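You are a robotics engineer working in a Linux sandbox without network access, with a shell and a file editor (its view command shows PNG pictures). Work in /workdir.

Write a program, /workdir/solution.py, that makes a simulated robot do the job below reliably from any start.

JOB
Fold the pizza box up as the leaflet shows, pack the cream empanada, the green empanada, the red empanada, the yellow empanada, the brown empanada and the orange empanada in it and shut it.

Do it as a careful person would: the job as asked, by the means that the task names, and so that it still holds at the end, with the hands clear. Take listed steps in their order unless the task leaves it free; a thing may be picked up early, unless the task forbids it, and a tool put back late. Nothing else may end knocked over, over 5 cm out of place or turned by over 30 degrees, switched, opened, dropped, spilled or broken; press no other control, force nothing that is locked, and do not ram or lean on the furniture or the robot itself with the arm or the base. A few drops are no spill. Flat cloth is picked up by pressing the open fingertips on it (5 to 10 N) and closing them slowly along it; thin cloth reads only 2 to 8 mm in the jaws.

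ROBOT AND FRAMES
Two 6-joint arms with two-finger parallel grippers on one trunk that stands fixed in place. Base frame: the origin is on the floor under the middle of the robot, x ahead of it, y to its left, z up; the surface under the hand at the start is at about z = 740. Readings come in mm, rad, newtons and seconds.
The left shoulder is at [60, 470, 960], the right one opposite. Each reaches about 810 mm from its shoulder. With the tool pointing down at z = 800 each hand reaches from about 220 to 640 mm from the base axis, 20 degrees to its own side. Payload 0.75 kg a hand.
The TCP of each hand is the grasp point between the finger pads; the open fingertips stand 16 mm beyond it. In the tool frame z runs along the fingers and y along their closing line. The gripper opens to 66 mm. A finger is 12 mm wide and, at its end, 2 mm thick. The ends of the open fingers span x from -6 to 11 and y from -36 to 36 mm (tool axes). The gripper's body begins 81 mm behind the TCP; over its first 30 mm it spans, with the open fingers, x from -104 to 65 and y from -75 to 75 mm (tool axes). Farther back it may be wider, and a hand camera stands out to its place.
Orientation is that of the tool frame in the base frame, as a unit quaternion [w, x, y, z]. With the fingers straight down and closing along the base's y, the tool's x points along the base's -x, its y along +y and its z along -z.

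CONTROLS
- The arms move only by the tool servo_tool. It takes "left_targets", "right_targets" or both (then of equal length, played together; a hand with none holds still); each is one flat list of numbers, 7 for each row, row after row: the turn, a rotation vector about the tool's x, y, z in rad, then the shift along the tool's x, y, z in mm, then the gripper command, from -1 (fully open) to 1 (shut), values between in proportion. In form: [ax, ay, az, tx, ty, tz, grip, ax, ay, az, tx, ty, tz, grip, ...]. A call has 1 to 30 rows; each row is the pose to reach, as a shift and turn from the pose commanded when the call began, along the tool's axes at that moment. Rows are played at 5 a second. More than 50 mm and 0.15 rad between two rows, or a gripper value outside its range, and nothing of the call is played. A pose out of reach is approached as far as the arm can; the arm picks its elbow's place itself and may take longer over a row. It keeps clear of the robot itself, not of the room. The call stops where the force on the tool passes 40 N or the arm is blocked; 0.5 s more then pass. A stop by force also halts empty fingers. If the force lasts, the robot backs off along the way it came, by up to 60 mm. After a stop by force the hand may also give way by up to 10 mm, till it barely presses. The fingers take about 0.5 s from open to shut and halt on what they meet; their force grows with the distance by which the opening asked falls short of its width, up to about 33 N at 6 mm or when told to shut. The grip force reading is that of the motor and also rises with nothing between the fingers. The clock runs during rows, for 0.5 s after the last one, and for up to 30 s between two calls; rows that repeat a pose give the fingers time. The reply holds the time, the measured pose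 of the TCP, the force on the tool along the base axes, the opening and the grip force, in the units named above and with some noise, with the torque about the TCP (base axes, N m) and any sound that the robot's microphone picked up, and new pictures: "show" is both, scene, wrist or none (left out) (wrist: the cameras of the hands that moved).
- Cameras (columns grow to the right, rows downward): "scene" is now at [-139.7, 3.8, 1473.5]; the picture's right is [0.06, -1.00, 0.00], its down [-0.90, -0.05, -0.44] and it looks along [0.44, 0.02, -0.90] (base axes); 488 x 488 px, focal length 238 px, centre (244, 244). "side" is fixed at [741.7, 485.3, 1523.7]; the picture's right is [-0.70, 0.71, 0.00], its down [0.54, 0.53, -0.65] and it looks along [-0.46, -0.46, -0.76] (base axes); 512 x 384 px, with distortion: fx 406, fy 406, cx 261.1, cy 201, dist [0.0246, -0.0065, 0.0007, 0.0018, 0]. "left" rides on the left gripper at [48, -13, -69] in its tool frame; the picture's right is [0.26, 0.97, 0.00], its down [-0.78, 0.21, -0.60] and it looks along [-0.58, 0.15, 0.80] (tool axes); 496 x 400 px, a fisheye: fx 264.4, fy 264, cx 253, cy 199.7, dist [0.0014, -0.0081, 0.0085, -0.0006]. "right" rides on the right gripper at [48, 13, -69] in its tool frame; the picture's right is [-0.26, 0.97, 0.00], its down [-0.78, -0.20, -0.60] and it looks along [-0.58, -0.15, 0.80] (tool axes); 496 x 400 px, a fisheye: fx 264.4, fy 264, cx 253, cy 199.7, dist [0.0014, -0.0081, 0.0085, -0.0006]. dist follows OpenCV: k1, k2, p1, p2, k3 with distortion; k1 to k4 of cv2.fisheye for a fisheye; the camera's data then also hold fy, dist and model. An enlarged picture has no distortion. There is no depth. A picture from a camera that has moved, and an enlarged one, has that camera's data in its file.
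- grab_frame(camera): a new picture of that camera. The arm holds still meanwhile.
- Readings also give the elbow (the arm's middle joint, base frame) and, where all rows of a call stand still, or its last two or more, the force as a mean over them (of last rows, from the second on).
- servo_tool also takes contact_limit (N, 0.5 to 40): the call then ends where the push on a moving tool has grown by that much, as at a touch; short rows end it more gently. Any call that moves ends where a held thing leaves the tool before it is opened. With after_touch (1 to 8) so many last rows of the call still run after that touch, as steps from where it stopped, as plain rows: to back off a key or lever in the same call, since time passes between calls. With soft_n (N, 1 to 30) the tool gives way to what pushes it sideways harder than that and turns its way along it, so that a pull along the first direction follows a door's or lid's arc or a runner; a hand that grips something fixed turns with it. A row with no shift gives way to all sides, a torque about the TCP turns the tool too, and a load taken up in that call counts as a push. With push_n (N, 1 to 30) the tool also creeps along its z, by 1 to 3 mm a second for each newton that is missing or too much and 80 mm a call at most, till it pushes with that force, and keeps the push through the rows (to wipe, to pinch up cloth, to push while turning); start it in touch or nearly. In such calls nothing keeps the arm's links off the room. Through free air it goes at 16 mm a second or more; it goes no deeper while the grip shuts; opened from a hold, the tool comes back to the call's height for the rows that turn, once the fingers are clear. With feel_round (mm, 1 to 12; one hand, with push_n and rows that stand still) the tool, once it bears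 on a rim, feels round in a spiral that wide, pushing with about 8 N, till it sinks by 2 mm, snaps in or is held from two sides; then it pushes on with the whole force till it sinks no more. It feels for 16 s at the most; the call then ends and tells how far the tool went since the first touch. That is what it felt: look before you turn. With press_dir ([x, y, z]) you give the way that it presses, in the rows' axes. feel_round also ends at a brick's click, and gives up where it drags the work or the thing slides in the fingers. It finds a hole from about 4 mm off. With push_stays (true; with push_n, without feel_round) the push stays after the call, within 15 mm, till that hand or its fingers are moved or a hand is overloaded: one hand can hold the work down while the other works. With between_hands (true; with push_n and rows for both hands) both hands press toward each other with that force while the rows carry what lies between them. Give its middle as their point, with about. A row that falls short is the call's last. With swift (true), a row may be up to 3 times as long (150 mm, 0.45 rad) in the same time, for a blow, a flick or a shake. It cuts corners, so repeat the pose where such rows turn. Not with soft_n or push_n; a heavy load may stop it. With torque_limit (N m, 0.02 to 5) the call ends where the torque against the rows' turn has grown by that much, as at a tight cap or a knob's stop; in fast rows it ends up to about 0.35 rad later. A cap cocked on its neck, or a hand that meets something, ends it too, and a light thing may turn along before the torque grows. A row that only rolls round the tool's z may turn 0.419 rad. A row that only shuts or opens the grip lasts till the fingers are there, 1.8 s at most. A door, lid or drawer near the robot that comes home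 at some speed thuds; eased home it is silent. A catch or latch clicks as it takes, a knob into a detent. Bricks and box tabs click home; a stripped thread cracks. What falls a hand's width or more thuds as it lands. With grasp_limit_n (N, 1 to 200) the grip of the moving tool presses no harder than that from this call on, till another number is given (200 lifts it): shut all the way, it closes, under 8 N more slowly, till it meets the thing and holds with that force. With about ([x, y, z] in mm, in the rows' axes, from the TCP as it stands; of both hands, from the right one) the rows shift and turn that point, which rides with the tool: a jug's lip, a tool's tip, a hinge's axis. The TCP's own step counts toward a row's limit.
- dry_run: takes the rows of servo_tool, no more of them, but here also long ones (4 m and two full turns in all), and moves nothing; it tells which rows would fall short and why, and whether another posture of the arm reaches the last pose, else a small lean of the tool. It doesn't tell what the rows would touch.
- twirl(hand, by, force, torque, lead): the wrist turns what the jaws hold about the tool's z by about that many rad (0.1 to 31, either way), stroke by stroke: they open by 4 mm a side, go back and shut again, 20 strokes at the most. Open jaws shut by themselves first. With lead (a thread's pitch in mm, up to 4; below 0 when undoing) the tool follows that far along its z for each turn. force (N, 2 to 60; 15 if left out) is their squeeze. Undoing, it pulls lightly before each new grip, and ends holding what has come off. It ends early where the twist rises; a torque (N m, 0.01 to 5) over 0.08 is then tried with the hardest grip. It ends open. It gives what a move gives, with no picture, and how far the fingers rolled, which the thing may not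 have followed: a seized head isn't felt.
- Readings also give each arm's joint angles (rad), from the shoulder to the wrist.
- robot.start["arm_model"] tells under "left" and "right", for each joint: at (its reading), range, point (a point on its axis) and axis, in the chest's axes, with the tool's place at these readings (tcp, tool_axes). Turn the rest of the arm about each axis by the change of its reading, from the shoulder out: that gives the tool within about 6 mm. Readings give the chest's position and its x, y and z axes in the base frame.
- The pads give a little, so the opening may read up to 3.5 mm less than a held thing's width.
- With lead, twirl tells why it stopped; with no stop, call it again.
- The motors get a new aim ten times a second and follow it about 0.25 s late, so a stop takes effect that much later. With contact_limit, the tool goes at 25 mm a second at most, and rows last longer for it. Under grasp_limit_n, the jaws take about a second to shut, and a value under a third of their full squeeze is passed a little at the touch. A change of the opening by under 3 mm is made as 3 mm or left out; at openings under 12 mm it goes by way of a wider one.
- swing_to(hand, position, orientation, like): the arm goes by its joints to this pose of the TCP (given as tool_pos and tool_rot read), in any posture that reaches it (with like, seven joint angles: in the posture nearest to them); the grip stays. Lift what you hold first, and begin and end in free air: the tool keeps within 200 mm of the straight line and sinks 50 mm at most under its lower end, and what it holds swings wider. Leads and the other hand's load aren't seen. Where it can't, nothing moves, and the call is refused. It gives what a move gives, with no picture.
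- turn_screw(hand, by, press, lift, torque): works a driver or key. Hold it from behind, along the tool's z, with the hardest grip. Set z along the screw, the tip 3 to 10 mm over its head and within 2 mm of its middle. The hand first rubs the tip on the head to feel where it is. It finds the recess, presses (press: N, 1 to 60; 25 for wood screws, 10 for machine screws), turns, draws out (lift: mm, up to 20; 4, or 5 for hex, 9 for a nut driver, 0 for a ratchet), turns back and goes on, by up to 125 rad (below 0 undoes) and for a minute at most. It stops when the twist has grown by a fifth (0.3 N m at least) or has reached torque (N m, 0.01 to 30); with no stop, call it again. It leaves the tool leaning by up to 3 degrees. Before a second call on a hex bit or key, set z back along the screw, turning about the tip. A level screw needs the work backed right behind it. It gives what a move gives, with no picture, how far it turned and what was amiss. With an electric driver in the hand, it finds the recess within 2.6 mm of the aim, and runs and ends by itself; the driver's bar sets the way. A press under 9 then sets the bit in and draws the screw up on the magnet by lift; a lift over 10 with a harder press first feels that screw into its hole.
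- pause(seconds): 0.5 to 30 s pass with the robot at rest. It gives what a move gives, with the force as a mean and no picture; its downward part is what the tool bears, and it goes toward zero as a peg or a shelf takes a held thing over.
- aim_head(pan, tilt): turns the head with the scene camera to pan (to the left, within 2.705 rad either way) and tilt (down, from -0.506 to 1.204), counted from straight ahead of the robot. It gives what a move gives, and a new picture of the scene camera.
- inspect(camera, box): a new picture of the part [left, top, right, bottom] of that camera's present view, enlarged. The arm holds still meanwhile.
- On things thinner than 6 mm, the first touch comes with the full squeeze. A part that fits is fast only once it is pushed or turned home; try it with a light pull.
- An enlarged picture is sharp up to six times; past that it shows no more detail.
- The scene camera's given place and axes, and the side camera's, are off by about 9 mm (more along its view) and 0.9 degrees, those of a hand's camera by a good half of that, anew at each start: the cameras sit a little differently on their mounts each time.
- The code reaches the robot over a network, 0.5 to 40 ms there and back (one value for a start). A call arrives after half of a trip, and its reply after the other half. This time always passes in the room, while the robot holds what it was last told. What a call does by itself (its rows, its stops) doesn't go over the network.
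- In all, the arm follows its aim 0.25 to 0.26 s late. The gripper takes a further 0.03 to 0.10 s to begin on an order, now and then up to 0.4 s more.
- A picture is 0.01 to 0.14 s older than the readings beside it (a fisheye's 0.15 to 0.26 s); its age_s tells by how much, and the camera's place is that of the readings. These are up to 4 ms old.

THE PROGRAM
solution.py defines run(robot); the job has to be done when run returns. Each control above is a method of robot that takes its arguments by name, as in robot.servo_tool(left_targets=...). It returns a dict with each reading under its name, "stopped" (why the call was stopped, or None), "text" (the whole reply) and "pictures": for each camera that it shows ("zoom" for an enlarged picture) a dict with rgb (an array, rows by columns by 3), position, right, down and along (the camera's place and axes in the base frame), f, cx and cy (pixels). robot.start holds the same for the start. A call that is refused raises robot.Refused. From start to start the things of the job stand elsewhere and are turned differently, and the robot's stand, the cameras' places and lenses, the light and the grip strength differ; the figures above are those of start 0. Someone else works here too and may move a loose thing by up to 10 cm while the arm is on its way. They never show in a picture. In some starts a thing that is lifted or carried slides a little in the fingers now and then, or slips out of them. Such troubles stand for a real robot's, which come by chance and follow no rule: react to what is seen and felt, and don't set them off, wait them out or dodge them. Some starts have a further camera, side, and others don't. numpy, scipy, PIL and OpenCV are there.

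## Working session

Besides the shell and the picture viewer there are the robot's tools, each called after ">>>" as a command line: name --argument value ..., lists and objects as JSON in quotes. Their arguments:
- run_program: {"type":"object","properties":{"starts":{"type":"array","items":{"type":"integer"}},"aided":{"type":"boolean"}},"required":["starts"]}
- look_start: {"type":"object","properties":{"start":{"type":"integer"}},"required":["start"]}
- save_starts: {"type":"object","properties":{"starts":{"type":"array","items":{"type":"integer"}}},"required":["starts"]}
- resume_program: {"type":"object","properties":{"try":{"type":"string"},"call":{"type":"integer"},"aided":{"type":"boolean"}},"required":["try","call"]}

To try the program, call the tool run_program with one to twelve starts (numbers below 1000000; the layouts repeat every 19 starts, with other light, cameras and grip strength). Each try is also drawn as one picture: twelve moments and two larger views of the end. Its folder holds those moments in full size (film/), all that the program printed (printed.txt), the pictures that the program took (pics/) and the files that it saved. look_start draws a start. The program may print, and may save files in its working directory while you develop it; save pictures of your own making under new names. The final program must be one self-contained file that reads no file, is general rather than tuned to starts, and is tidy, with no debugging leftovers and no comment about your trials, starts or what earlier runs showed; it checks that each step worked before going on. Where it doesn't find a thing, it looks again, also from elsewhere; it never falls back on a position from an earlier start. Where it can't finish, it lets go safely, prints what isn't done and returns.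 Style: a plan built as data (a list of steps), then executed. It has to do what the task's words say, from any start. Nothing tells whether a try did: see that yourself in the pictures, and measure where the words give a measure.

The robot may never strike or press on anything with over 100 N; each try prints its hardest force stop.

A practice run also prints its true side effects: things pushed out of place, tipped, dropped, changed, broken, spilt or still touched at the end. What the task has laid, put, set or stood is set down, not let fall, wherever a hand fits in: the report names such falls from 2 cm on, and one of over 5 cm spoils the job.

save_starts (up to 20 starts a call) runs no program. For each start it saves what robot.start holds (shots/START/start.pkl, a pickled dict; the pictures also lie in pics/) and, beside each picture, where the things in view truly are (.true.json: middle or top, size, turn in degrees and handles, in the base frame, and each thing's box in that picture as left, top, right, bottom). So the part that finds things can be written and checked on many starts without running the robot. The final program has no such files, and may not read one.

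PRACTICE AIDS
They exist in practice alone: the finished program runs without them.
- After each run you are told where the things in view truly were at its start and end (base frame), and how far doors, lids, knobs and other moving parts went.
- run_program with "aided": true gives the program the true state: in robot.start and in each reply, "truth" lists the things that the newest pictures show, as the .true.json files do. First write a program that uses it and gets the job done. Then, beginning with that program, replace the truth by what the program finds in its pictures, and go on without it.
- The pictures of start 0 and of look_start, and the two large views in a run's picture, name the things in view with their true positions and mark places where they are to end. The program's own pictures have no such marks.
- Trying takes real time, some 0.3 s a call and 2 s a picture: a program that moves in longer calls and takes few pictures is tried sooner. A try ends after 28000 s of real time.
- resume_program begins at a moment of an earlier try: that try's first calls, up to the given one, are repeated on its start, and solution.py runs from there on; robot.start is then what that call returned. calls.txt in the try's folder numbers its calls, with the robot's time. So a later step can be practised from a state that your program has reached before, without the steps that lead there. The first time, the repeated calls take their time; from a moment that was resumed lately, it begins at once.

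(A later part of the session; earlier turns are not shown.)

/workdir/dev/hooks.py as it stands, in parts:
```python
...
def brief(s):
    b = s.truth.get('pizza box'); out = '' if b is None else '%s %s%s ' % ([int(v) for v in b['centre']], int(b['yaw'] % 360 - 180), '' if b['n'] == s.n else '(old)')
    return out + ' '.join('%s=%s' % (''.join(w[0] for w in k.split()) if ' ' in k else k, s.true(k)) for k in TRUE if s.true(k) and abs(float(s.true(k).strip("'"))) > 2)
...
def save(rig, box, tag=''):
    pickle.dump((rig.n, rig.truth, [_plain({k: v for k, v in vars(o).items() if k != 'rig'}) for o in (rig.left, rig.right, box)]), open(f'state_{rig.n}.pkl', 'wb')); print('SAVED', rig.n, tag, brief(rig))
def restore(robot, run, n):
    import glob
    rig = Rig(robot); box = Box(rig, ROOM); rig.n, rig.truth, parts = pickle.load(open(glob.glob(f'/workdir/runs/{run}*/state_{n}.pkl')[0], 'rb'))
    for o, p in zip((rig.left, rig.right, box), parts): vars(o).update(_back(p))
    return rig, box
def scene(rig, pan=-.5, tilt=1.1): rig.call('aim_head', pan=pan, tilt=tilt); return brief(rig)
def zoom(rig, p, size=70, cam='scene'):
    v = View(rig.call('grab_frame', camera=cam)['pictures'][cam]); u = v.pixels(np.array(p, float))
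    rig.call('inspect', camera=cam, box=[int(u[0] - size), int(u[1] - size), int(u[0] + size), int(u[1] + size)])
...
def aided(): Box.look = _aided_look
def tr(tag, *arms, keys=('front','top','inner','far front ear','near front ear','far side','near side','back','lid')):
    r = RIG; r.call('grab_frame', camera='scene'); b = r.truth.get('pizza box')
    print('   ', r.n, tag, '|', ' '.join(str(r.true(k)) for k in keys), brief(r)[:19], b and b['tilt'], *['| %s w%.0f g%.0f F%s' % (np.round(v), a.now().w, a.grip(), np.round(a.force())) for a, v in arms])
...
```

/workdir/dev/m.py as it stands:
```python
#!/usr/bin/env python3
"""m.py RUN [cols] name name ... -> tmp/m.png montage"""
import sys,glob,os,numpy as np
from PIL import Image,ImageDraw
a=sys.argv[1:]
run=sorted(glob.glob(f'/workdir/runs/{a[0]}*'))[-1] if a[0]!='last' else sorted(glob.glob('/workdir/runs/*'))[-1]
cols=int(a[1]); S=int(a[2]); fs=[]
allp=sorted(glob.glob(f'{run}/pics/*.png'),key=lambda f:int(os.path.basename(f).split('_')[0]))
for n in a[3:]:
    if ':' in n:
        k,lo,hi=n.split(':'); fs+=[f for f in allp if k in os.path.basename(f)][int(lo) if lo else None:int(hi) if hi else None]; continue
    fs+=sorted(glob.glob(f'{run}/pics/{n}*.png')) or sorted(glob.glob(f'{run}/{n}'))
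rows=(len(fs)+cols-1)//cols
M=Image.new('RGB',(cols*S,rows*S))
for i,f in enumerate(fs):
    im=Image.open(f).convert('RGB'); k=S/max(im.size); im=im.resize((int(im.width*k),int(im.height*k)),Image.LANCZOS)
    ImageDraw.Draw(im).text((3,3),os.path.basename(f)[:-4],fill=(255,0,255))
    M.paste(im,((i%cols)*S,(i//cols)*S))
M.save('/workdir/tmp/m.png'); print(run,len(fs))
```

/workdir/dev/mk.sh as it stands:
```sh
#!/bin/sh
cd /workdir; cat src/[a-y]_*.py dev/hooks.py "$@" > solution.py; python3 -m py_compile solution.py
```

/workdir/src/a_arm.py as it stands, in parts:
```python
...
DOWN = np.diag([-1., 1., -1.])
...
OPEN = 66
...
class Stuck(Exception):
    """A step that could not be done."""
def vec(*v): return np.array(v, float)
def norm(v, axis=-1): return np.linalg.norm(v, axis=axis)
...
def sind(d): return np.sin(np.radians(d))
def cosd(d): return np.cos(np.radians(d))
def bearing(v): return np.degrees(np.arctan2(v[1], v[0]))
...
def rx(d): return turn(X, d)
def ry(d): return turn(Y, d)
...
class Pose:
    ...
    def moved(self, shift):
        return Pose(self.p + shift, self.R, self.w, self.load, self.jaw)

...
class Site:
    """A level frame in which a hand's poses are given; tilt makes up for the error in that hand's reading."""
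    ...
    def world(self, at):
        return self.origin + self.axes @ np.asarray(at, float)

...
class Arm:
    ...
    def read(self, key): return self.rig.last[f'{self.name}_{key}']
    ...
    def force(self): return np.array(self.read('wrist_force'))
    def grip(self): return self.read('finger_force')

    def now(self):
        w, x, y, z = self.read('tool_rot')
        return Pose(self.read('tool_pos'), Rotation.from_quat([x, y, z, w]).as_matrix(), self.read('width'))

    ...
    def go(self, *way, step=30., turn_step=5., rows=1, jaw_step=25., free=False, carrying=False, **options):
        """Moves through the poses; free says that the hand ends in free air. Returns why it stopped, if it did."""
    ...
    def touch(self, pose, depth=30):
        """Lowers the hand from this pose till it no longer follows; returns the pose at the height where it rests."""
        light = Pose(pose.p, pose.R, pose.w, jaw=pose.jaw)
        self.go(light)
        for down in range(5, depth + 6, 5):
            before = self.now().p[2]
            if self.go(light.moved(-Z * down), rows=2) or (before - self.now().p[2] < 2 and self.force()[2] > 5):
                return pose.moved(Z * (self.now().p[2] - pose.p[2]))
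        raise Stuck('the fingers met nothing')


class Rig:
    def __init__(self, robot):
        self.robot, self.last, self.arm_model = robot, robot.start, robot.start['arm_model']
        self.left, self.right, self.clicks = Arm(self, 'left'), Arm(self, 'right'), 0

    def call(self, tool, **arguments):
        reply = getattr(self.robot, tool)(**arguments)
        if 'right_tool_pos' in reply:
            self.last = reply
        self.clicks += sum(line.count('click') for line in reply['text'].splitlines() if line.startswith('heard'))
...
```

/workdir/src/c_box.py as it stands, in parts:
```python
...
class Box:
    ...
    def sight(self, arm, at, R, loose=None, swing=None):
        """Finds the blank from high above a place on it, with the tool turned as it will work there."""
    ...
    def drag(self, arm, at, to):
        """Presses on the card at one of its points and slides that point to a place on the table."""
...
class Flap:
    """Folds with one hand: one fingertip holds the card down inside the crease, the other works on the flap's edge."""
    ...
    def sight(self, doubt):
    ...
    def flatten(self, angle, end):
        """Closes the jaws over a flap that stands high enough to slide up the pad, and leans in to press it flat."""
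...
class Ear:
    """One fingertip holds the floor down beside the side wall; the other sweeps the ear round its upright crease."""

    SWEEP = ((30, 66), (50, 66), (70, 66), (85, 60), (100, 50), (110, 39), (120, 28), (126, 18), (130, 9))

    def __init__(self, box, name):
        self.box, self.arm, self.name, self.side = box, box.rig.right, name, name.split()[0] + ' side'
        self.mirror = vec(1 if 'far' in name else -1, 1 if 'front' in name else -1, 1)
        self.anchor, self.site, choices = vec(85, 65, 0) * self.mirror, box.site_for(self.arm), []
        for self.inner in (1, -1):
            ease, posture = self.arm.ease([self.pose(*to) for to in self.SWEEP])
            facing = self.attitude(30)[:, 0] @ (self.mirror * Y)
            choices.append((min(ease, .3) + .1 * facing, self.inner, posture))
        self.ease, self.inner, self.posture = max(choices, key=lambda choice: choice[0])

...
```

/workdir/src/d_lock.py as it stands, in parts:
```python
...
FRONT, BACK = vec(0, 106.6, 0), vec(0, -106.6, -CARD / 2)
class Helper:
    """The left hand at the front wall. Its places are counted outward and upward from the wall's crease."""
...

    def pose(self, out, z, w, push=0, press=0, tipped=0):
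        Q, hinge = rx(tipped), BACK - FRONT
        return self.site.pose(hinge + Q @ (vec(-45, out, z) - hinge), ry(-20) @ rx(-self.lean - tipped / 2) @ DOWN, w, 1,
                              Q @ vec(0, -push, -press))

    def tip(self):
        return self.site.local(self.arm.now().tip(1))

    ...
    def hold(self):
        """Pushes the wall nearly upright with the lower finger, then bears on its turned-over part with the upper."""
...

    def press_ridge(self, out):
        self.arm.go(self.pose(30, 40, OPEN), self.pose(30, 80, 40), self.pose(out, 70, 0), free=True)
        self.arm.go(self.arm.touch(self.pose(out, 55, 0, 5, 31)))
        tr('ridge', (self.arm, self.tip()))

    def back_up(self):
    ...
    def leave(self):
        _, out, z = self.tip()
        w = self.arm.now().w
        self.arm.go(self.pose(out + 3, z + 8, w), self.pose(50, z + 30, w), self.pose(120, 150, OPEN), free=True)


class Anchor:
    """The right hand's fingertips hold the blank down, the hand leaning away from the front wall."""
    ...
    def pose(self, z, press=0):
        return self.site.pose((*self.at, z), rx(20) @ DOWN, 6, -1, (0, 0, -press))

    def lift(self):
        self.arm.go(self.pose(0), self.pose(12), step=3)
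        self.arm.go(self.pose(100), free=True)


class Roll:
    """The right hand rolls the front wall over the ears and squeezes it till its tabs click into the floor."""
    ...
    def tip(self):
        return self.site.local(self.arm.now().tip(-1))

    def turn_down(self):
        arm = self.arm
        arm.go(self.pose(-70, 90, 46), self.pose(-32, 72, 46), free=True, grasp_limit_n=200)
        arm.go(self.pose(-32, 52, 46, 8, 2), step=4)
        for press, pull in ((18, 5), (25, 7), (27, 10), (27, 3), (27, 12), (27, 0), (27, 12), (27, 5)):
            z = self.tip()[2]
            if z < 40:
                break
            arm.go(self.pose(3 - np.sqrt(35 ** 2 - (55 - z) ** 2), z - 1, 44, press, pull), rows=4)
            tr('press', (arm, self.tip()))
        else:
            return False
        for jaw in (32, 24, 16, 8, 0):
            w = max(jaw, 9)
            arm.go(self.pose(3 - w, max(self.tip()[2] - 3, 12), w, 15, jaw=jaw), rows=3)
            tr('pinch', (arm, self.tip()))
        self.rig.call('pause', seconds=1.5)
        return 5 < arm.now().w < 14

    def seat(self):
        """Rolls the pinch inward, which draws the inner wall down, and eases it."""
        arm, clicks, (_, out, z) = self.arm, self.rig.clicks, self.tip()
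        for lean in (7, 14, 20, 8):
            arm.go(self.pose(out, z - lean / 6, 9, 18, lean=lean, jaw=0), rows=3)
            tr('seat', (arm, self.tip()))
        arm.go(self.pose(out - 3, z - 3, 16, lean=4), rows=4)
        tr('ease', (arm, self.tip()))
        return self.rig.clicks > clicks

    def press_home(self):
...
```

```bash
cd /workdir; head -24 runs/093_start4/printed.txt | cut -c1-200; python dev/m.py 093 2 600 zoom::
```

```text
    1366 press | 82 38 74 90' 88 83 83 17' 3' [351, -208, 745] 6  2 | [ 56. -28.  45.] w44 g0 F[-3. -8. 22.]
    1368 press | 87 44 92 90' 89 86 86 17' 3' [344, -204, 741] 8  0 | [ 42. -22.  22.] w46 g0 F[ 0. -1.  2.]
    1370 pinch | 88 49 100 90' 89 86 86 17' 3' [350, -218, 741] 6  0 | [ 54. -34.   7.] w33 g1 F[0. 2. 2.]
    1372 pinch | 89 53 109 90' 90 87 87 17' 3' [352, -219, 741] 5  0 | [ 56. -26.   1.] w24 g3 F[-4. -5.  4.]
  [1373] stopped in row 3 (right hand): the held thing left the tool; the commanded pose is now the measured one
    1374 pinch | 90 58 115 90' 90 88 88 17' 3' [352, -221, 741] 5  0 | [ 56. -20.  -0.] w15 g2 F[0. 2. 1.]
    1376 pinch | 90 60 119 90' 90 88 88 17' 3' [354, -218, 745] 5  1 | [ 58. -12.   5.] w9 g10 F[ 0. -1. -1.]
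    1378 pinch | 90 60 119 90' 90 88 88 17' 3' [354, -216, 746] 5  2 | [ 59. -10.   6.] w9 g22 F[-1. -2. -2.]
True
    1386 ridge | 90 61 118 90' 90 88 88 17' 3' [351, -213, 747] 5  3 | [-49. -10.  50.] w0 g17 F[ 3. -8. 16.]
    1388 seat | 90 63 116 90' 90 88 88 17' 3' [346, -211, 741] 4  0 | [49. -5. -2.] w9 g22 F[ 3.  9. -3.]
    1390 seat | 90 64 116 90' 90 88 88 17' 3' [345, -211, 741] 4  0 | [47. -4. -4.] w14 g24 F[1. 8. 1.]
    1392 seat | 90 63 116 90' 90 88 88 17' 3' [345, -211, 741] 4  0 | [45. -4. -5.] w18 g24 F[ 2. 10.  1.]
    1394 seat | 90 63 117 90' 90 88 88 17' 3' [343, -213, 741] 3  0 | [49. -7. -0.] w10 g24 F[-8. -4.  8.]
    1396 ease | 89 70 104 90' 90 88 88 17' 3' [344, -211, 742] 4  0 | [67. -9. 12.] w16 g1 F[-4. -4.  1.]
False
    1404 home | 89 71 103 90' 90 88 88 17' 3' [344, -211, 742] 4  0 | [ 55. -17.  26.] w0 g19 F[ 1. -0.  1.]
[344, -209, 741] 4 fs=84 ns=84 fw=97' nw=95' flap=96' front=57 top=41 inner=72 back=16 lid=3' ffe=90' nfe=84 fbe=77 nbe=76'
SAVED 1409 locked [344, -209, 741] 4 fs=84 ns=84 fw=97' nw=95' flap=96' front=57 top=41 inner=72 back=16 lid=3' ffe=90' nfe=84 fbe=77 nbe=76'
    1412 under | 56 41 72 90' 84 84' 84' 16' -1 [349, -231, 741] 4  0 | [ -23. -332.   38.] w66 g0 F[ 2. -2. -2.]
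    1414 sweep (np.float64(15.7),) | 41 16' -1 96 97 95 77' [349, -231, 741] 4  0 | [ -21. -325.   46.] w66 g0 F[ 2. -2. -2.]
    1416 sweep (np.float64(33.775),) | 41 16' 2 96 97 95 77' [349, -232, 743] 4  1 | [ -18. -291.  119.] w66 g0 F[-0. -0. -3.]
    1418 sweep (np.float64(51.849999999999994),) | 42 16' 4 96 97 95 77' [349, -233, 746] 4  3 | [ -19. -245.  168.] w66 g0 F[ 3. -3. -2.]
    1420 sweep (np.float64(69.925),) | 42 16' 6 96 97 95 77' [348, -235, 753] 3  6 | [ -21. -184.  205.] w66 g0 F[ 2. -3. -1.]
/workdir/runs/093_start4 4
```

View /workdir/tmp/m.png

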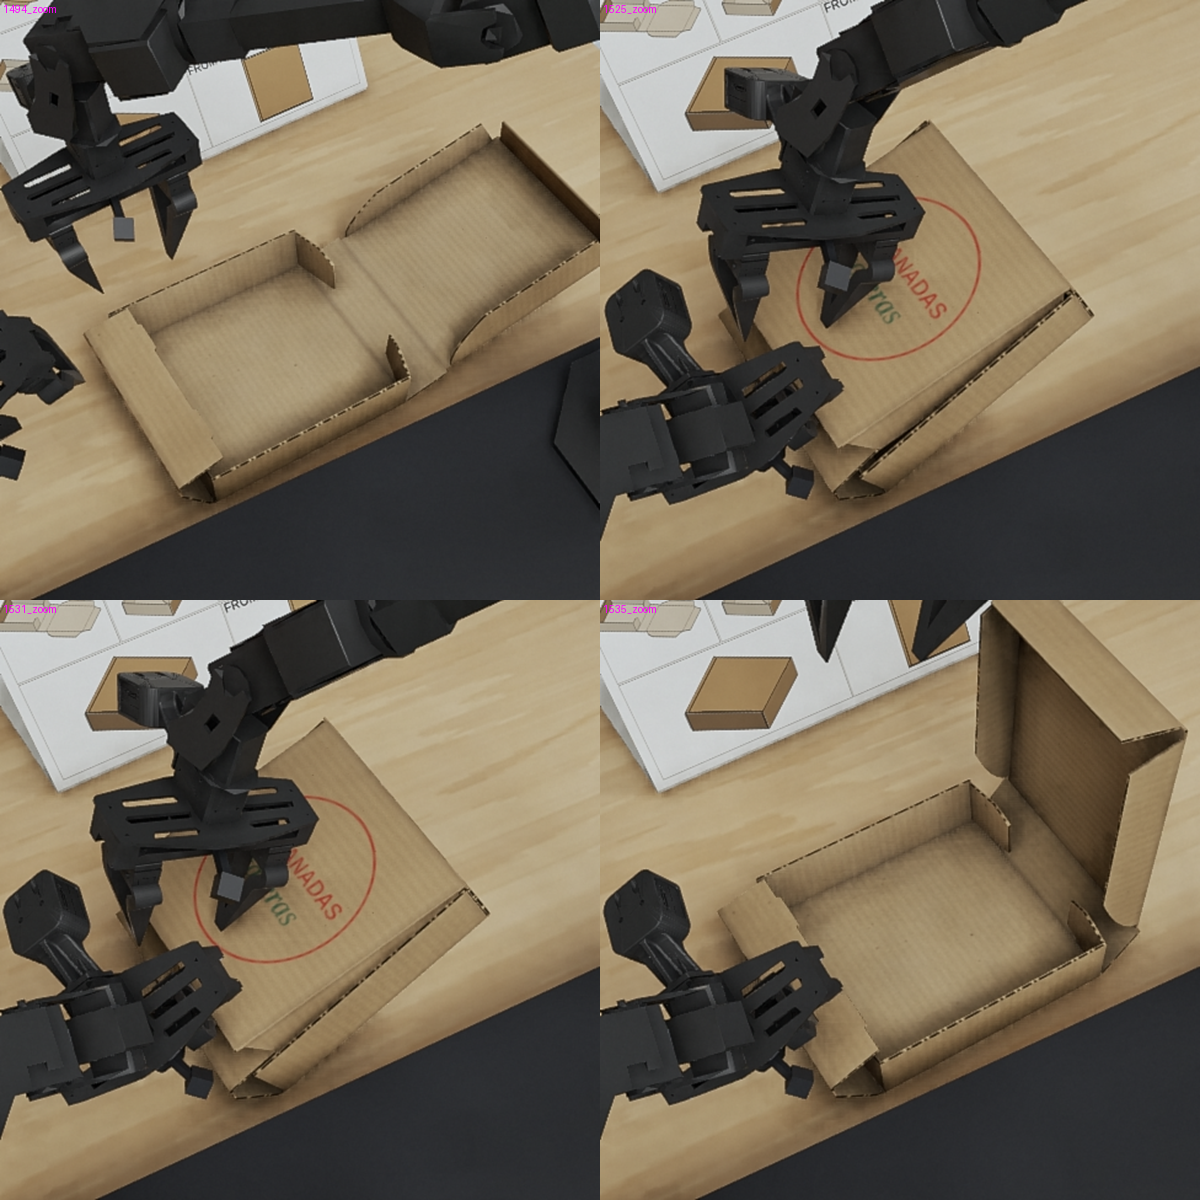

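```bash
cd /workdir; python - <<'EOF'
s=open('src/a_arm.py').read()
s=s.replace('''        raise Stuck('the fingers met nothing')
''','''        raise Stuck('the fingers met nothing')

    def bear(self, pose, depth=12):
        """Exerts the pose's load, following what gives way under it. Returns how far the hand has sunk."""
        sunk = 0
        for _ in range(4):
            stopped = self.go(pose.moved(-Z * sunk), rows=2)
            before, sunk = sunk, min(pose.p[2] - self.now().p[2], depth)
            if stopped or sunk < before + 1:
                break
        return sunk
''')
open('src/a_arm.py','w').write(s)
s=open('src/d_lock.py').read()
s=s.replace('''    def pose(self, out, z, w, push=0, press=0, tipped=0):
        Q, hinge = rx(tipped), BACK - FRONT
        return self.site.pose(hinge + Q @ (vec(-45, out, z) - hinge), ry(-20) @ rx(-self.lean - tipped / 2) @ DOWN, w, 1,
                              Q @ vec(0, -push, -press))
''','''    def pose(self, out, z, w, push=0, press=0, tipped=0, lean=0):
        Q, hinge, R = rx(tipped), BACK - FRONT, ry(-20) @ rx(-max(lean, self.lean + tipped / 2)) @ DOWN
        return self.site.pose(hinge + Q @ (vec(-45, out, z) - hinge), R, w, 1, Q @ vec(0, -push, -press))
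''')
s=s.replace('''    def press_ridge(self, out):
        self.arm.go(self.pose(30, 40, OPEN), self.pose(30, 80, 40), self.pose(out, 70, 0), free=True)
        self.arm.go(self.arm.touch(self.pose(out, 55, 0, 5, 31)))
        tr('ridge', (self.arm, self.tip()))
''','''    def over_ridge(self):
        self.arm.go(self.pose(30, 40, OPEN), self.pose(30, 80, 40), self.pose(-15, 62, 0, lean=46), free=True)
        self.arm.go(self.pose(-15, 46, 0, 1, 6, lean=46), step=5)

    def press_ridge(self, force):
        self.arm.bear(self.pose(-15, self.tip()[2], 0, force / 8, force, lean=46))
        tr('ridge', (self.arm, self.tip()))
''')
s=s.replace('''        for jaw in (32, 24, 16, 8, 0):
            w = max(jaw, 9)
            arm.go(self.pose(3 - w, max(self.tip()[2] - 3, 12), w, 15, jaw=jaw), rows=3)
            tr('pinch', (arm, self.tip()))
''','''        for jaw in (32, 22, 12, 0):
            w = max(jaw, 9)
            arm.go(self.pose(3 - w, 17, w, jaw=jaw), rows=3, carrying=True)
            tr('pinch', (arm, self.tip()))
''')
s=s.replace('''        arm, clicks, (_, out, z) = self.arm, self.rig.clicks, self.tip()
        for lean in (7, 14, 20, 8):
            arm.go(self.pose(out, z - lean / 6, 9, 18, lean=lean, jaw=0), rows=3)
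            tr('seat', (arm, self.tip()))
        arm.go(self.pose(out - 3, z - 3, 16, lean=4), rows=4)
        tr('ease', (arm, self.tip()))
        return self.rig.clicks > clicks
''','''        arm, (_, out, z) = self.arm, self.tip()
        for lean in (6, 12, 3):
            arm.go(self.pose(out, z - lean / 6, 9, 10, lean=lean, jaw=0), rows=3)
            tr('seat', (arm, self.tip()))

    def let_go(self):
        _, out, z = self.tip()
        self.arm.go(self.pose(out - 3, z, 16), self.pose(out - 12, z, 34), rows=4)
        tr('ease', (self.arm, self.tip()))
        self.arm.go(self.pose(out - 12, 70, 34), self.pose(-60, 130, OPEN), free=True)
''')
open('src/d_lock.py','w').write(s)
s=open('src/c_box.py').read()
s+='''


class Tuck(Ear):
    """Folds a turned-in ear flat against its wall; the holding fingertip stands beyond the ear's end."""

    ANCHOR = vec(39, 86, 0)
    SWEEP = tuple((bearing(v), norm(v)) for v in (vec(62.4 - r * sind(a), 17.1 + r * cosd(a)) for a, r in zip(range(40, 180, 15), np.linspace(41, 46, 10))))

    def fold(self, wanted):
        arm, angle = self.arm, self.sight(2)
        way = self.SWEEP
        arm.go(self.pose(*way[0], z=70), self.pose(*way[0], z=7), free=True, grasp_limit_n=200)
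        arm.go(self.pose(*way[0], 10), self.pose(*way[0], 20), step=5)
        shift = arm.now().tip(self.inner) - arm.goal.tip(self.inner)
        self.site, arm.goal = Site(self.site.origin + shift, self.site.axes, self.site.tilt), arm.goal.moved(shift)
        log = 'land %s' % (shift @ self.site.axes)
        for part in (way[1:4], way[4:6], way[6:8], way[8:9], way[9:], way[8:5:-1], way[5:1:-1]):
            arm.go(*[self.pose(*to, 20) for to in part], jaw_step=5, turn_step=5, show='wrist')
            log += ' |%s,%s w%.0f g%.0f F%s' % (self.box.rig.true(self.name), self.box.rig.true(self.side), arm.now().w, arm.grip(), np.round(arm.force() @ self.site.axes))
        arm.go(self.pose(*way[2], z=4), self.pose(*way[2], z=80), free=True)
        angle = self.sight(10)
        print('   ', self.name, log, '=> seen %.0f true %s %s' % (angle, self.box.rig.true(self.name), self.box.rig.true(self.side)))
'''
s=s.replace("    SWEEP = ((30, 66), (50, 66)","    ANCHOR = vec(85, 65, 0)\n    SWEEP = ((30, 66), (50, 66)").replace("vec(85, 65, 0) * self.mirror","self.ANCHOR * self.mirror")
open('src/c_box.py','w').write(s)
EOF
cat > dev/t12.py <<'EOF'
def run(robot):
    aided(); rig,box=restore(robot,'093_start4',1409); a,l=rig.right,rig.left
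    l.go(l.goal.moved(vec(0,80,60)),free=True)
    for n in ('far back ear','near back ear'): Tuck(box,n).fold(88)
    print(scene(rig)); save(rig,box,'tucked')
    an=Anchor(box,(-35,0)); h=Helper(box); h.hold(); an.lift(); box.ls,box.hl=h.site,h.lean
    box.sight(a,(60,-20),DOWN); box.rs=box.site; r=Roll(box,box.site); print(r.turn_down()); save(rig,box,'pinched'); h.over_ridge(); h.press_ridge(20); h.press_ridge(33)
    if not rig.clicks: r.seat()
    if not rig.clicks: h.press_ridge(50)
    r.let_go(); h.leave()
    print(scene(rig)); zoom(rig,box.site.world((0,-50,60)),70); save(rig,box,'locked')
EOF
sh dev/mk.sh dev/t12.py
```

```text
(no output)
```

>>> resume_program --try "093_start4" --call 1409 --aided true

```text
start 4: the program ran to its end; ended at 1866 s after 106 calls; force stops 1, the hardest at 41 N; side effects: none; picture: runs/094_start4/film.png
truly, at the start (base frame, mm): pizza box middle [359.0, -200.0, 741.0], turned 179.0 degrees; empanada middle [427.0, 194.0, 754.0], turned -91.0 degrees; pizza box inside top [359.0, -201.0, 743.0], turned 179.0 degrees; empanada middle [436.0, 292.0, 754.0], turned -101.0 degrees; empanada middle [505.0, 187.0, 754.0], turned -98.0 degrees; empanada middle [514.0, 285.0, 754.0], turned -88.0 degrees; empanada middle [582.0, 179.0, 754.0], turned -90.0 degrees; empanada middle [592.0, 278.0, 754.0], turned -99.0 degrees; baking sheet middle [508.0, 236.0, 744.0], turned -95.0 degrees; pizza box front wall middle [360.0, -69.0, 741.0], turned to -0.0 degrees (shut 90.0, open 0.0); pizza box wall top middle [360.0, -42.0, 741.0], turned to 0.0 degrees (shut 90.0, open 0.0); pizza box inner wall middle [360.0, -15.0, 741.0], turned to 0.0 degrees (shut 90.0, open 0.0); pizza box right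 front ear middle [234.0, -66.0, 741.0], turned to -0.0 degrees (shut 90.0, open 0.0); pizza box left front ear middle [485.0, -69.0, 741.0], turned to -0.0 degrees (shut 90.0, open 0.0); pizza box right side middle [233.0, -199.0, 741.0], turned to 0.0 degrees (shut 90.0, open 0.0); pizza box left side middle [484.0, -201.0, 741.0], turned to 0.0 degrees (shut 90.0, open 0.0)
truly, at the end (base frame, mm): pizza box middle [339.0, -232.0, 741.0], turned 173.0 degrees; empanada middle [427.0, 194.0, 754.0], turned -91.0 degrees; pizza box inside top [338.0, -233.0, 743.0], turned 173.0 degrees; empanada middle [436.0, 292.0, 754.0], turned -101.0 degrees; empanada middle [505.0, 187.0, 754.0], turned -98.0 degrees; empanada middle [514.0, 285.0, 754.0], turned -88.0 degrees; empanada middle [582.0, 179.0, 754.0], turned -90.0 degrees; empanada middle [592.0, 278.0, 754.0], turned -99.0 degrees; pizza box inner wall middle [353.0, -121.0, 796.0], turned to 56.9 degrees (shut 90.0, open 0.0); pizza box wall top middle [356.0, -99.0, 784.0], turned to 45.7 degrees (shut 90.0, open 0.0); pizza box left side middle [445.0, -246.0, 765.0], turned to 77.2 degrees (shut 90.0, open 0.0); pizza box front wall middle [354.0, -112.0, 761.0], turned to 54.2 degrees (shut 90.0, open 0.0); pizza box right front ear middle [274.0, -115.0, 772.0], turned to 81.8 degrees (shut 90.0, open 0.0); pizza box left back ear middle [406.0, -339.0, 771.0], turned to 102.0 degrees (shut 90.0, open 0.0); pizza box right side middle [232.0, -218.0, 765.0], turned to 76.6 degrees (shut 90.0, open 0.0); pizza box back wall middle [322.0, -361.0, 747.0], turned to 13.5 degrees (shut 90.0, open 0.0)
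truly, parts that move: pizza box front wall turns from 90 (shut) to 0 (open) degrees: -0 at the start, -0 to 94.4 on the way, 54.2 at the end; pizza box wall top turns from 90 (shut) to 0 (open) degrees: 0 at the start, 0 to 71 on the way, 45.7 at the end; pizza box inner wall turns from 90 (shut) to 0 (open) degrees: 0 at the start, 0 to 119.3 on the way, 56.9 at the end; pizza box right front ear turns from 90 (shut) to 0 (open) degrees: -0 at the start, -0 to 144.9 on the way, 81.8 at the end; pizza box left front ear turns from 90 (shut) to 0 (open) degrees: -0 at the start, -0 to 90 on the way, 84.3 at the end; pizza box right side turns from 90 (shut) to 0 (open) degrees: 0 at the start, 0 to 90.7 on the way, 76.6 at the end; pizza box left side turns from 90 (shut) to 0 (open) degrees: 0 at the start, 0 to 90 on the way, 77.2 at the end; pizza box right back ear turns from 90 (shut) to 0 (open) degrees: 76 at the start, 75.5 to 172 on the way, 93.9 at the end
2 11 -2' [335, -228, 741] -9 0 | [-44.   6.  17.] w58 g4 F[-1.  2. 11.]
    1470 hold 7 | 89 31 56 84' 125 70 72 11 -2' [335, -228, 741] -9 0 | [-44.   6.  17.] w58 g4 F[-2.  4. 11.]
    1479 press | 91 31 59 84' 132 76 77 12' -2' [335, -228, 741] -9 0 | [ 59. -32.  54.] w45 g3 F[ 1. -2. 14.]
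    1481 press | 92 32 59 84' 133 77 78 12' -2' [335, -228, 741] -9 0 | [ 59. -32.  53.] w46 g4 F[ -3. -10.  22.]
    1483 press | 92 32 60 84' 134 78 79 12' -2' [335, -227, 741] -9 0 | [ 59. -32.  53.] w46 g5 F[ -3. -10.  23.]
    1485 press | 94 32 60 84' 140 82 83 12' -2' [336, -226, 741] -9 0 | [ 59. -32.  50.] w45 g3 F[-2. -5. 26.]
  [1486] stopped in row 4 (left hand): the held thing left the tool; the commanded pose is now the measured one
    1487 press | 93 33 60 84' 139 83 83 12' -2' [337, -226, 741] -8 0 | [ 59. -30.  51.] w44 g1 F[-0.  1.  5.]
    1489 press | 94 34 60 84' 140 84 84 12' -2' [337, -226, 741] -8 0 | [ 59. -31.  50.] w45 g1 F[-4. -3. 21.]
    1491 press | 93 34 60 84' 140 84 84 12' -2' [343, -224, 741] -5 0 | [ 60. -24.  49.] w46 g4 F[ -3. -10.  18.]
    1493 press | 93 35 60 84' 140 85 85 12' -2' [343, -224, 741] -5 0 | [ 60. -24.  49.] w45 g2 F[ 0. -2. 16.]
False
SAVED 1493 pinched [343, -224, 741] -5 fs=85 ns=85 fw=97' nw=95' flap=96' front=93 top=35 inner=60 back=12' ffe=84' nfe=140 fbe=102 nbe=94
    1497 ridge | 93 39 56 84' 141 86 86 12' -2' [343, -224, 741] -5 0 | [-43. -15.  55.] w0 g17 F[ 4. -8. 10.]
    1500 ridge | 91 49 47 84' 141 86 86 12' -2' [343, -224, 741] -5 0 | [-45. -13.  53.] w0 g18 F[ 2. -3. 24.]
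    1502 seat | 92 59 36 84' 145 90 89 12' -2' [335, -226, 741] -8 0 | [ 55. -17.  48.] w0 g18 F[2. 5. 2.]
    1504 seat | 92 59 36 84' 145 90 89 12' -2' [335, -226, 741] -8 0 | [ 55. -19.  46.] w0 g17 F[3. 4. 0.]
    1506 seat | 92 59 36 84' 145 90 89 12' -2' [335, -226, 741] -8 0 | [ 62. -23.  48.] w0 g17 F[-3. -5.  2.]
  [1507] stopped in row 2 (left hand): the force on the tool passed its limit at 41 N (the readings are from after the stop); the commanded
    1508 ridge | 92 60 35 84' 124 90 91 12' -2' [335, -227, 741] -8 0 | [-47. -16.  53.] w0 g17 F[-2.  4.  6.]
    1510 ease | 91 54 42 84' 101 88 88 12' -2' [339, -227, 741] -6 0 | [ 67. -36.  58.] w34 g0 F[ 0. -0.  2.]
[339, -232, 741] -7 fs=77 ns=77 fw=97' nw=95' flap=96' front=54 top=46 inner=57 back=14 ffe=84' nfe=82 fbe=102 nbe=94'
SAVED 1515 locked [339, -232, 741] -7 fs=77 ns=77 fw=97' nw=95' flap=96' front=54 top=46 inner=57 back=14 ffe=84' nfe=82 fbe=102 nbe=94'
```

```bash
cd /workdir; head -12 runs/094_start4/printed.txt | cut -c1-400; python dev/m.py 094 3 480 right:2:3 right:5:6 right:-1: 
```

```text
    far back ear land [-1.6 -1.9 -0.3] |102,84 w28 g0 F[ 5.  2. 11.] |142,83 w22 g0 F[6. 2. 7.] |164,79 w42 g0 F[-7. -2. 23.] |172,71 w53 g0 F[-5. -1. 20.] |172,64 w63 g0 F[-12.  -4.  24.] |172,68 w32 g2 F[ 6.  4. 10.] |172,61 w39 g0 F[-2.  5. 17.] => seen 103 true 103 61
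    near back ear land [-4.  -5.7 -0.2] |100,77 w31 g0 F[-3. -7. 22.] |139,75 w22 g0 F[-0.  1.  7.] |153,68 w42 g1 F[ 4. -1.  5.] |172,68 w53 g0 F[5. 0. 4.] |172,68 w65 g0 F[3. 1. 3.] |128,68 w29 g0 F[-8. -1. 18.] |94,68 w39 g0 F[5. 3. 5.] => seen 94 true 94 68
[334, -228, 741] -9 fs=62 ns=68 fw=97 nw=95 flap=96' front=48' top=41' inner=63' back=11 ffe=84' nfe=80' fbe=102 nbe=94
SAVED 1445 tucked [334, -228, 741] -9 fs=62 ns=68 fw=97 nw=95 flap=96' front=48' top=41' inner=63' back=11 ffe=84' nfe=80' fbe=102 nbe=94
    1462 stand | 77 33 58 84' 110 65 68 11 -2' [335, -227, 741] -1 0 | [-44.  14.  29.] w66 g0 F[-0.  8.  3.]
    1464 hold 11 | 87 31 56 84' 122 69 71 11 -2' [335, -228, 741] -9 0 | [-44.   7.  19.] w57 g3 F[-1.  7.  4.]
    1466 hold 9 | 88 31 56 84' 123 70 72 11 -2' [335, -228, 741] -9 0 | [-44.   6.  17.] w57 g2 F[-0.  6.  8.]
    1468 hold 8 | 88 31 56 84' 124 70 72 11 -2' [335, -228, 741] -9 0 | [-44.   6.  17.] w58 g4 F[-1.  2. 11.]
    1470 hold 7 | 89 31 56 84' 125 70 72 11 -2' [335, -228, 741] -9 0 | [-44.   6.  17.] w58 g4 F[-2.  4. 11.]
    1479 press | 91 31 59 84' 132 76 77 12' -2' [335, -228, 741] -9 0 | [ 59. -32.  54.] w45 g3 F[ 1. -2. 14.]
    1481 press | 92 32 59 84' 133 77 78 12' -2' [335, -228, 741] -9 0 | [ 59. -32.  53.] w46 g4 F[ -3. -10.  22.]
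    1483 press | 92 32 60 84' 134 78 79 12' -2' [335, -227, 741] -9 0 | [ 59. -32.  53.] w46 g5 F[ -3. -10.  23.]
/workdir/runs/094_start4 3
```

View /workdir/tmp/m.png

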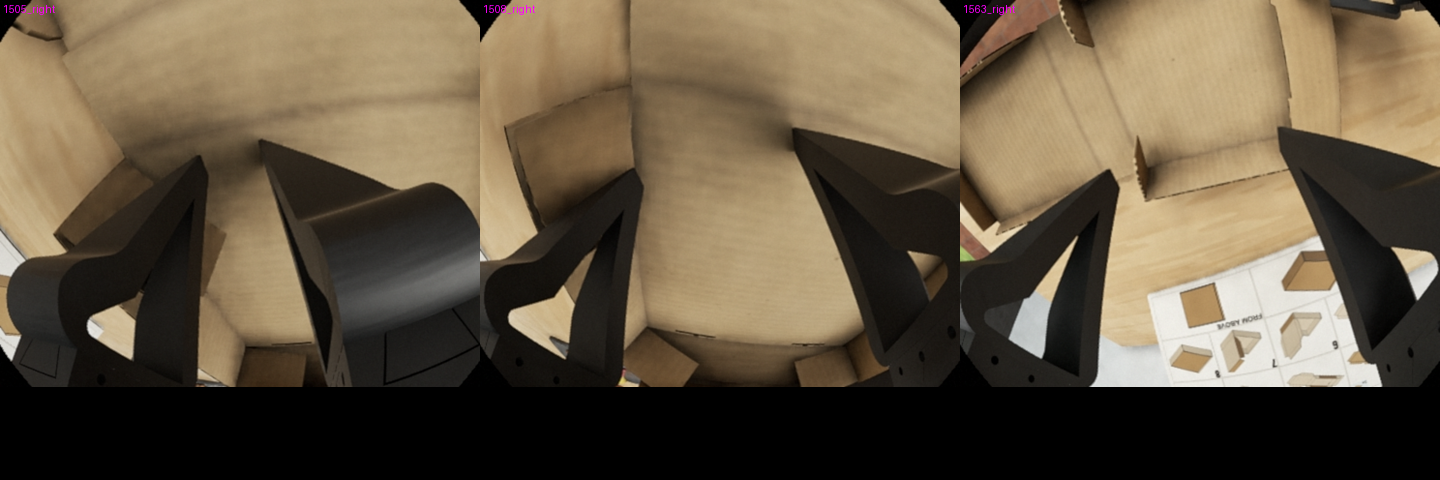

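```bash
cd /workdir; cat > dev/t12.py <<'EOF'
def run(robot):
    aided(); rig,box=restore(robot,'094_start4',1515); a,l=rig.right,rig.left
    l.go(l.goal.moved(vec(0,80,60)),free=True)
    box.drag(a,(0,-60),vec(390,-265,743)); print(brief(rig))
    for n in ('far side','near side'):
        f=Flap(box,n); f.flatten(f.sight(3),96); f.sight(3); print(f.log,brief(rig))
    save(rig,box,'sides')
    an=Anchor(box,(-35,0)); h=Helper(box); h.hold(); an.lift(); box.ls,box.hl=h.site,h.lean
    box.sight(a,(60,-20),DOWN); box.rs=box.site; r=Roll(box,box.site); print(r.turn_down()); save(rig,box,'pinched'); h.over_ridge(); h.press_ridge(20); h.press_ridge(33)
    if not rig.clicks: r.seat()
    if not rig.clicks: h.press_ridge(50)
    r.let_go(); h.leave()
    print(scene(rig)); zoom(rig,box.site.world((0,-50,60)),70); save(rig,box,'locked')
EOF
sh dev/mk.sh dev/t12.py
```

```text
(no output)
```

>>> resume_program --try "094_start4" --call 1515 --aided true

```text
start 4: the program ran to its end; ended at 1980 s after 114 calls; force stops 2, the hardest at 41 N; side effects: none; picture: runs/095_start4/film.png
truly, at the start (base frame, mm): pizza box middle [359.0, -200.0, 741.0], turned 179.0 degrees; empanada middle [427.0, 194.0, 754.0], turned -91.0 degrees; pizza box inside top [359.0, -201.0, 743.0], turned 179.0 degrees; empanada middle [436.0, 292.0, 754.0], turned -101.0 degrees; empanada middle [505.0, 187.0, 754.0], turned -98.0 degrees; empanada middle [514.0, 285.0, 754.0], turned -88.0 degrees; empanada middle [582.0, 179.0, 754.0], turned -90.0 degrees; empanada middle [592.0, 278.0, 754.0], turned -99.0 degrees; baking sheet middle [508.0, 236.0, 744.0], turned -95.0 degrees; pizza box front wall middle [360.0, -69.0, 741.0], turned to -0.0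 degrees (shut 90.0, open 0.0); pizza box wall top middle [360.0, -42.0, 741.0], turned to 0.0 degrees (shut 90.0, open 0.0); pizza box inner wall middle [360.0, -15.0, 741.0], turned to 0.0 degrees (shut 90.0, open 0.0); pizza box right front ear middle [234.0, -66.0, 741.0], turned to -0.0 degrees (shut 90.0, open 0.0); pizza box left front ear middle [485.0, -69.0, 741.0], turned to -0.0 degrees (shut 90.0, open 0.0); pizza box right side middle [233.0, -199.0, 741.0], turned to 0.0 degrees (shut 90.0, open 0.0); pizza box left side middle [484.0, -201.0, 741.0], turned to 0.0 degrees (shut 90.0, open 0.0)
truly, at the end (base frame, mm): pizza box middle [353.0, -212.0, 741.0], turned 170.0 degrees; empanada middle [427.0, 194.0, 754.0], turned -91.0 degrees; pizza box inside top [352.0, -214.0, 743.0], turned 170.0 degrees; empanada middle [436.0, 292.0, 754.0], turned -101.0 degrees; empanada middle [505.0, 187.0, 754.0], turned -98.0 degrees; empanada middle [514.0, 285.0, 754.0], turned -88.0 degrees; empanada middle [582.0, 179.0, 754.0], turned -90.0 degrees; empanada middle [592.0, 278.0, 754.0], turned -99.0 degrees; pizza box inner wall middle [372.0, -104.0, 794.0], turned to 66.6 degrees (shut 90.0, open 0.0); pizza box left front ear middle [446.0, -122.0, 770.0], turned to 85.9 degrees (shut 90.0, open 0.0); pizza box wall top middle [376.0, -81.0, 784.0], turned to 43.4 degrees (shut 90.0, open 0.0); pizza box front wall middle [374.0, -93.0, 761.0], turned to 55.3 degrees (shut 90.0, open 0.0); pizza box left side middle [456.0, -231.0, 765.0], turned to 81.6 degrees (shut 90.0, open 0.0); pizza box right front ear middle [297.0, -93.0, 769.0], turned to 82.6 degrees (shut 90.0, open 0.0); pizza box left back ear middle [413.0, -322.0, 769.0], turned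 to 101.8 degrees (shut 90.0, open 0.0); pizza box right side middle [250.0, -193.0, 765.0], turned to 82.6 degrees (shut 90.0, open 0.0)
truly, parts that move: pizza box front wall turns from 90 (shut) to 0 (open) degrees: -0 at the start, -0 to 94.4 on the way, 55.3 at the end; pizza box wall top turns from 90 (shut) to 0 (open) degrees: 0 at the start, 0 to 78 on the way, 43.4 at the end; pizza box inner wall turns from 90 (shut) to 0 (open) degrees: 0 at the start, 0 to 110.7 on the way, 66.6 at the end; pizza box right front ear turns from 90 (shut) to 0 (open) degrees: -0 at the start, -0 to 144.9 on the way, 82.6 at the end; pizza box left front ear turns from 90 (shut) to 0 (open) degrees: -0 at the start, -0 to 152.2 on the way, 85.9 at the end; pizza box right side turns from 90 (shut) to 0 (open) degrees: 0 at the start, 0 to 92 on the way, 82.6 at the end; pizza box left side turns from 90 (shut) to 0 (open) degrees: 0 at the start, 0 to 92 on the way, 81.6 at the end; pizza box left back ear turns from 90 (shut) to 0 (open) degrees: 76.8 at the start, 76.8 to 172 on the way, 101.8 at the end
-3' [355, -220, 741] -8 0 | [-45.   7.  32.] w49 g5 F[-0. -0. 10.]
    1584 hold 10 | 93 30 60 90' 115 80 80 14 -3' [355, -220, 741] -8 0 | [-45.   7.  32.] w48 g4 F[-3.  5. 10.]
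    1593 press | 93 30 65 114 115 82 82 14' -3' [355, -220, 741] -8 0 | [ 59. -31.  49.] w45 g3 F[-1. -3. 22.]
    1595 press | 92 30 67 114 115 83 83 14' -3' [355, -220, 741] -8 0 | [ 59. -30.  47.] w45 g2 F[-4. -8. 26.]
  [1596] stopped in row 4 (left hand): the held thing left the tool; the commanded pose is now the measured one
    1597 press | 92 26 74 113 114 84 84 14' -3' [357, -222, 741] -7 0 | [ 59. -29.  47.] w44 g1 F[0. 0. 2.]
    1599 press | 92 32 68 114 114 85 85 14' -3' [357, -222, 741] -7 0 | [ 59. -30.  46.] w44 g2 F[-1. -3. 18.]
    1601 press | 91 32 70 113 114 86 86 14' -3' [365, -218, 741] -3 0 | [ 61. -20.  45.] w45 g3 F[ 0. -8. 15.]
    1603 press | 91 35 68 114 114 86 87 14' -3' [365, -218, 741] -3 0 | [ 61. -21.  44.] w43 g0 F[ 4.  5. 14.]
    1605 press | 91 35 69 114 114 87 87 14' -3' [365, -218, 741] -3 0 | [ 61. -20.  43.] w45 g3 F[-1. -7. 15.]
    1607 press | 91 36 71 113 114 88 88 14' -3' [365, -218, 741] -3 0 | [ 61. -20.  42.] w44 g0 F[ 1. -2. 14.]
False
SAVED 1607 pinched [365, -218, 741] -3 fs=88 ns=88 fw=96' nw=94' flap=96' front=91 top=36 inner=71 back=14' lid=-3' ffe=113 nfe=114 fbe=102 nbe=94'
    1612 ridge | 85 62 67 89 89 87 87 14' -3' [364, -217, 741] -3 0 | [-44. -13.  50.] w0 g18 F[-1.  2. 20.]
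    1614 ridge | 86 65 65 89 89 87 87 14' -3' [364, -217, 742] -3 0 | [-44. -14.  49.] w0 g18 F[ 1.  3. 27.]
    1616 seat | 89 78 90 90 90 88 88 14' -3' [341, -223, 741] -1 0 | [ 45. -12.  25.] w14 g24 F[ 4. 12. -1.]
    1618 seat | 91 74 93 92 92 88 88 14' -3' [341, -223, 742] -1 0 | [ 42. -14.  23.] w16 g24 F[ 3. 13. -0.]
    1620 seat | 91 73 96 92 92 88 88 14' -3' [340, -223, 742] -1 0 | [ 45. -13.  26.] w13 g24 F[-5.  4. -0.]
  [1621] stopped in row 2 (left hand): the force on the tool passed its limit at 40 N (the readings are from after the stop); the commanded
    1622 ridge | 90 69 111 90 90 88 88 14' -3' [341, -226, 742] -1 0 | [-52. -23.  53.] w0 g0 F[-1. -1.  1.]
    1624 ease | 84 49 79 89 89 87 87 14' -3' [351, -213, 741] -1 0 | [53. -9. 38.] w34 g0 F[1. 0. 1.]
[353, -212, 741] -10 fs=82 ns=83 fw=96' nw=94' flap=96' front=55 top=43 inner=67 back=14' lid=-3' ffe=86 nfe=83 fbe=102 nbe=94'
SAVED 1629 locked [353, -212, 741] -10 fs=82 ns=83 fw=96' nw=94' flap=96' front=55 top=43 inner=67 back=14' lid=-3' ffe=86 nfe=83 fbe=102 nbe=94'
```

```bash
cd /workdir; head -11 runs/095_start4/printed.txt | cut -c1-300
```

```text
[351, -224, 741] -7 fs=77 ns=77 fw=97' nw=94' flap=96' front=54' top=46' inner=57 back=14 lid=-3 ffe=91 nfe=82' fbe=102 nbe=94
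flatten d38 |w53/54 g0 F9,22 |w53/52 g0 F10,21 |w51/50 g3 F9,24 [349, -217, 741] -7 fs=77 ns=77' fw=96 nw=94' flap=96' front=54' top=46 inner=57 back=14 lid=-3' ffe=91 nfe=82' fbe=102 nbe=94
flatten d38 |w55/54 g0 F5,12 |w52/52 g0 F6,10 |w50/50 g1 F4,12 [360, -217, 741] -8 fs=77' ns=77 fw=96' nw=94 flap=96' front=53' top=46 inner=57 back=14 lid=-3' ffe=90' nfe=82 fbe=102 nbe=94
SAVED 1558 sides [360, -217, 741] -8 fs=77' ns=77 fw=96' nw=94 flap=96' front=53' top=46 inner=57 back=14 lid=-3' ffe=90' nfe=82 fbe=102 nbe=94
  [1573] weak fit (52, np.float64(0.34))
    1576 stand | 88 35 54 90' 109 78 78 14 -3' [356, -219, 741] -8 0 | [-44.  12.  32.] w66 g0 F[-3. 11.  2.]
    1578 hold 11 | 94 30 57 90' 115 79 79 14 -3' [355, -220, 741] -8 0 | [-45.   7.  32.] w50 g9 F[ 0.  7. 10.]
    1580 hold 11 | 94 30 58 90' 115 79 79 14 -3' [355, -220, 741] -8 0 | [-44.   7.  32.] w49 g6 F[0. 0. 8.]
    1582 hold 11 | 94 30 59 90' 115 80 80 14 -3' [355, -220, 741] -8 0 | [-45.   7.  32.] w49 g5 F[-0. -0. 10.]
    1584 hold 10 | 93 30 60 90' 115 80 80 14 -3' [355, -220, 741] -8 0 | [-45.   7.  32.] w48 g4 F[-3.  5. 10.]
    1593 press | 93 30 65 114 115 82 82 14' -3' [355, -220, 741] -8 0 | [ 59. -31.  49.] w45 g3 F[-1. -3. 22.]
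```

```bash
cd /workdir; python - <<'EOF'
s=open('src/d_lock.py').read()
s=s.replace('''    def turn_down(self):
''','''    def free_ears(self):
        """Lifts the inner wall off the ears, so that they spring back against the front wall."""
        self.arm.go(self.pose(-75, 90, OPEN, lean=42), self.pose(-70, 27, OPEN, lean=42), free=True, grasp_limit_n=200)
        self.arm.go(*[self.pose(*at, OPEN, lean=42) for at in ((-36, 27), (-30, 50), (-22, 72))], step=6)
        tr('lifted', (self.arm, self.tip()))
        self.arm.go(self.pose(-70, 85, OPEN, lean=42), step=6, free=True)
        tr('freed', (self.arm, self.tip()))

    def turn_down(self):
''')
s=s.replace("arm.go(self.pose(out, z - lean / 6, 9, 10, lean=lean, jaw=0), rows=3)","arm.go(self.pose(out, z - lean / 3, 9, lean=lean, jaw=0), rows=3)")
open('src/d_lock.py','w').write(s)
EOF
cat > dev/t12.py <<'EOF'
def run(robot):
    aided(); rig,box=restore(robot,'095_start4',1558); a,l=rig.right,rig.left
    an=Anchor(box,(-35,0)); h=Helper(box); h.hold(); an.lift(); box.ls,box.hl=h.site,h.lean
    box.sight(a,(60,-20),DOWN); box.rs=box.site; r=Roll(box,box.site); r.free_ears()
    if not r.turn_down(): return
    save(rig,box,'pinched'); h.over_ridge(); h.press_ridge(20); h.press_ridge(33)
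    if not rig.clicks: r.seat()
    if not rig.clicks: h.press_ridge(50)
    r.let_go(); h.leave()
    print(scene(rig)); zoom(rig,box.site.world((0,-50,60)),70); save(rig,box,'locked')
EOF
sh dev/mk.sh dev/t12.py
```

```text
(no output)
```

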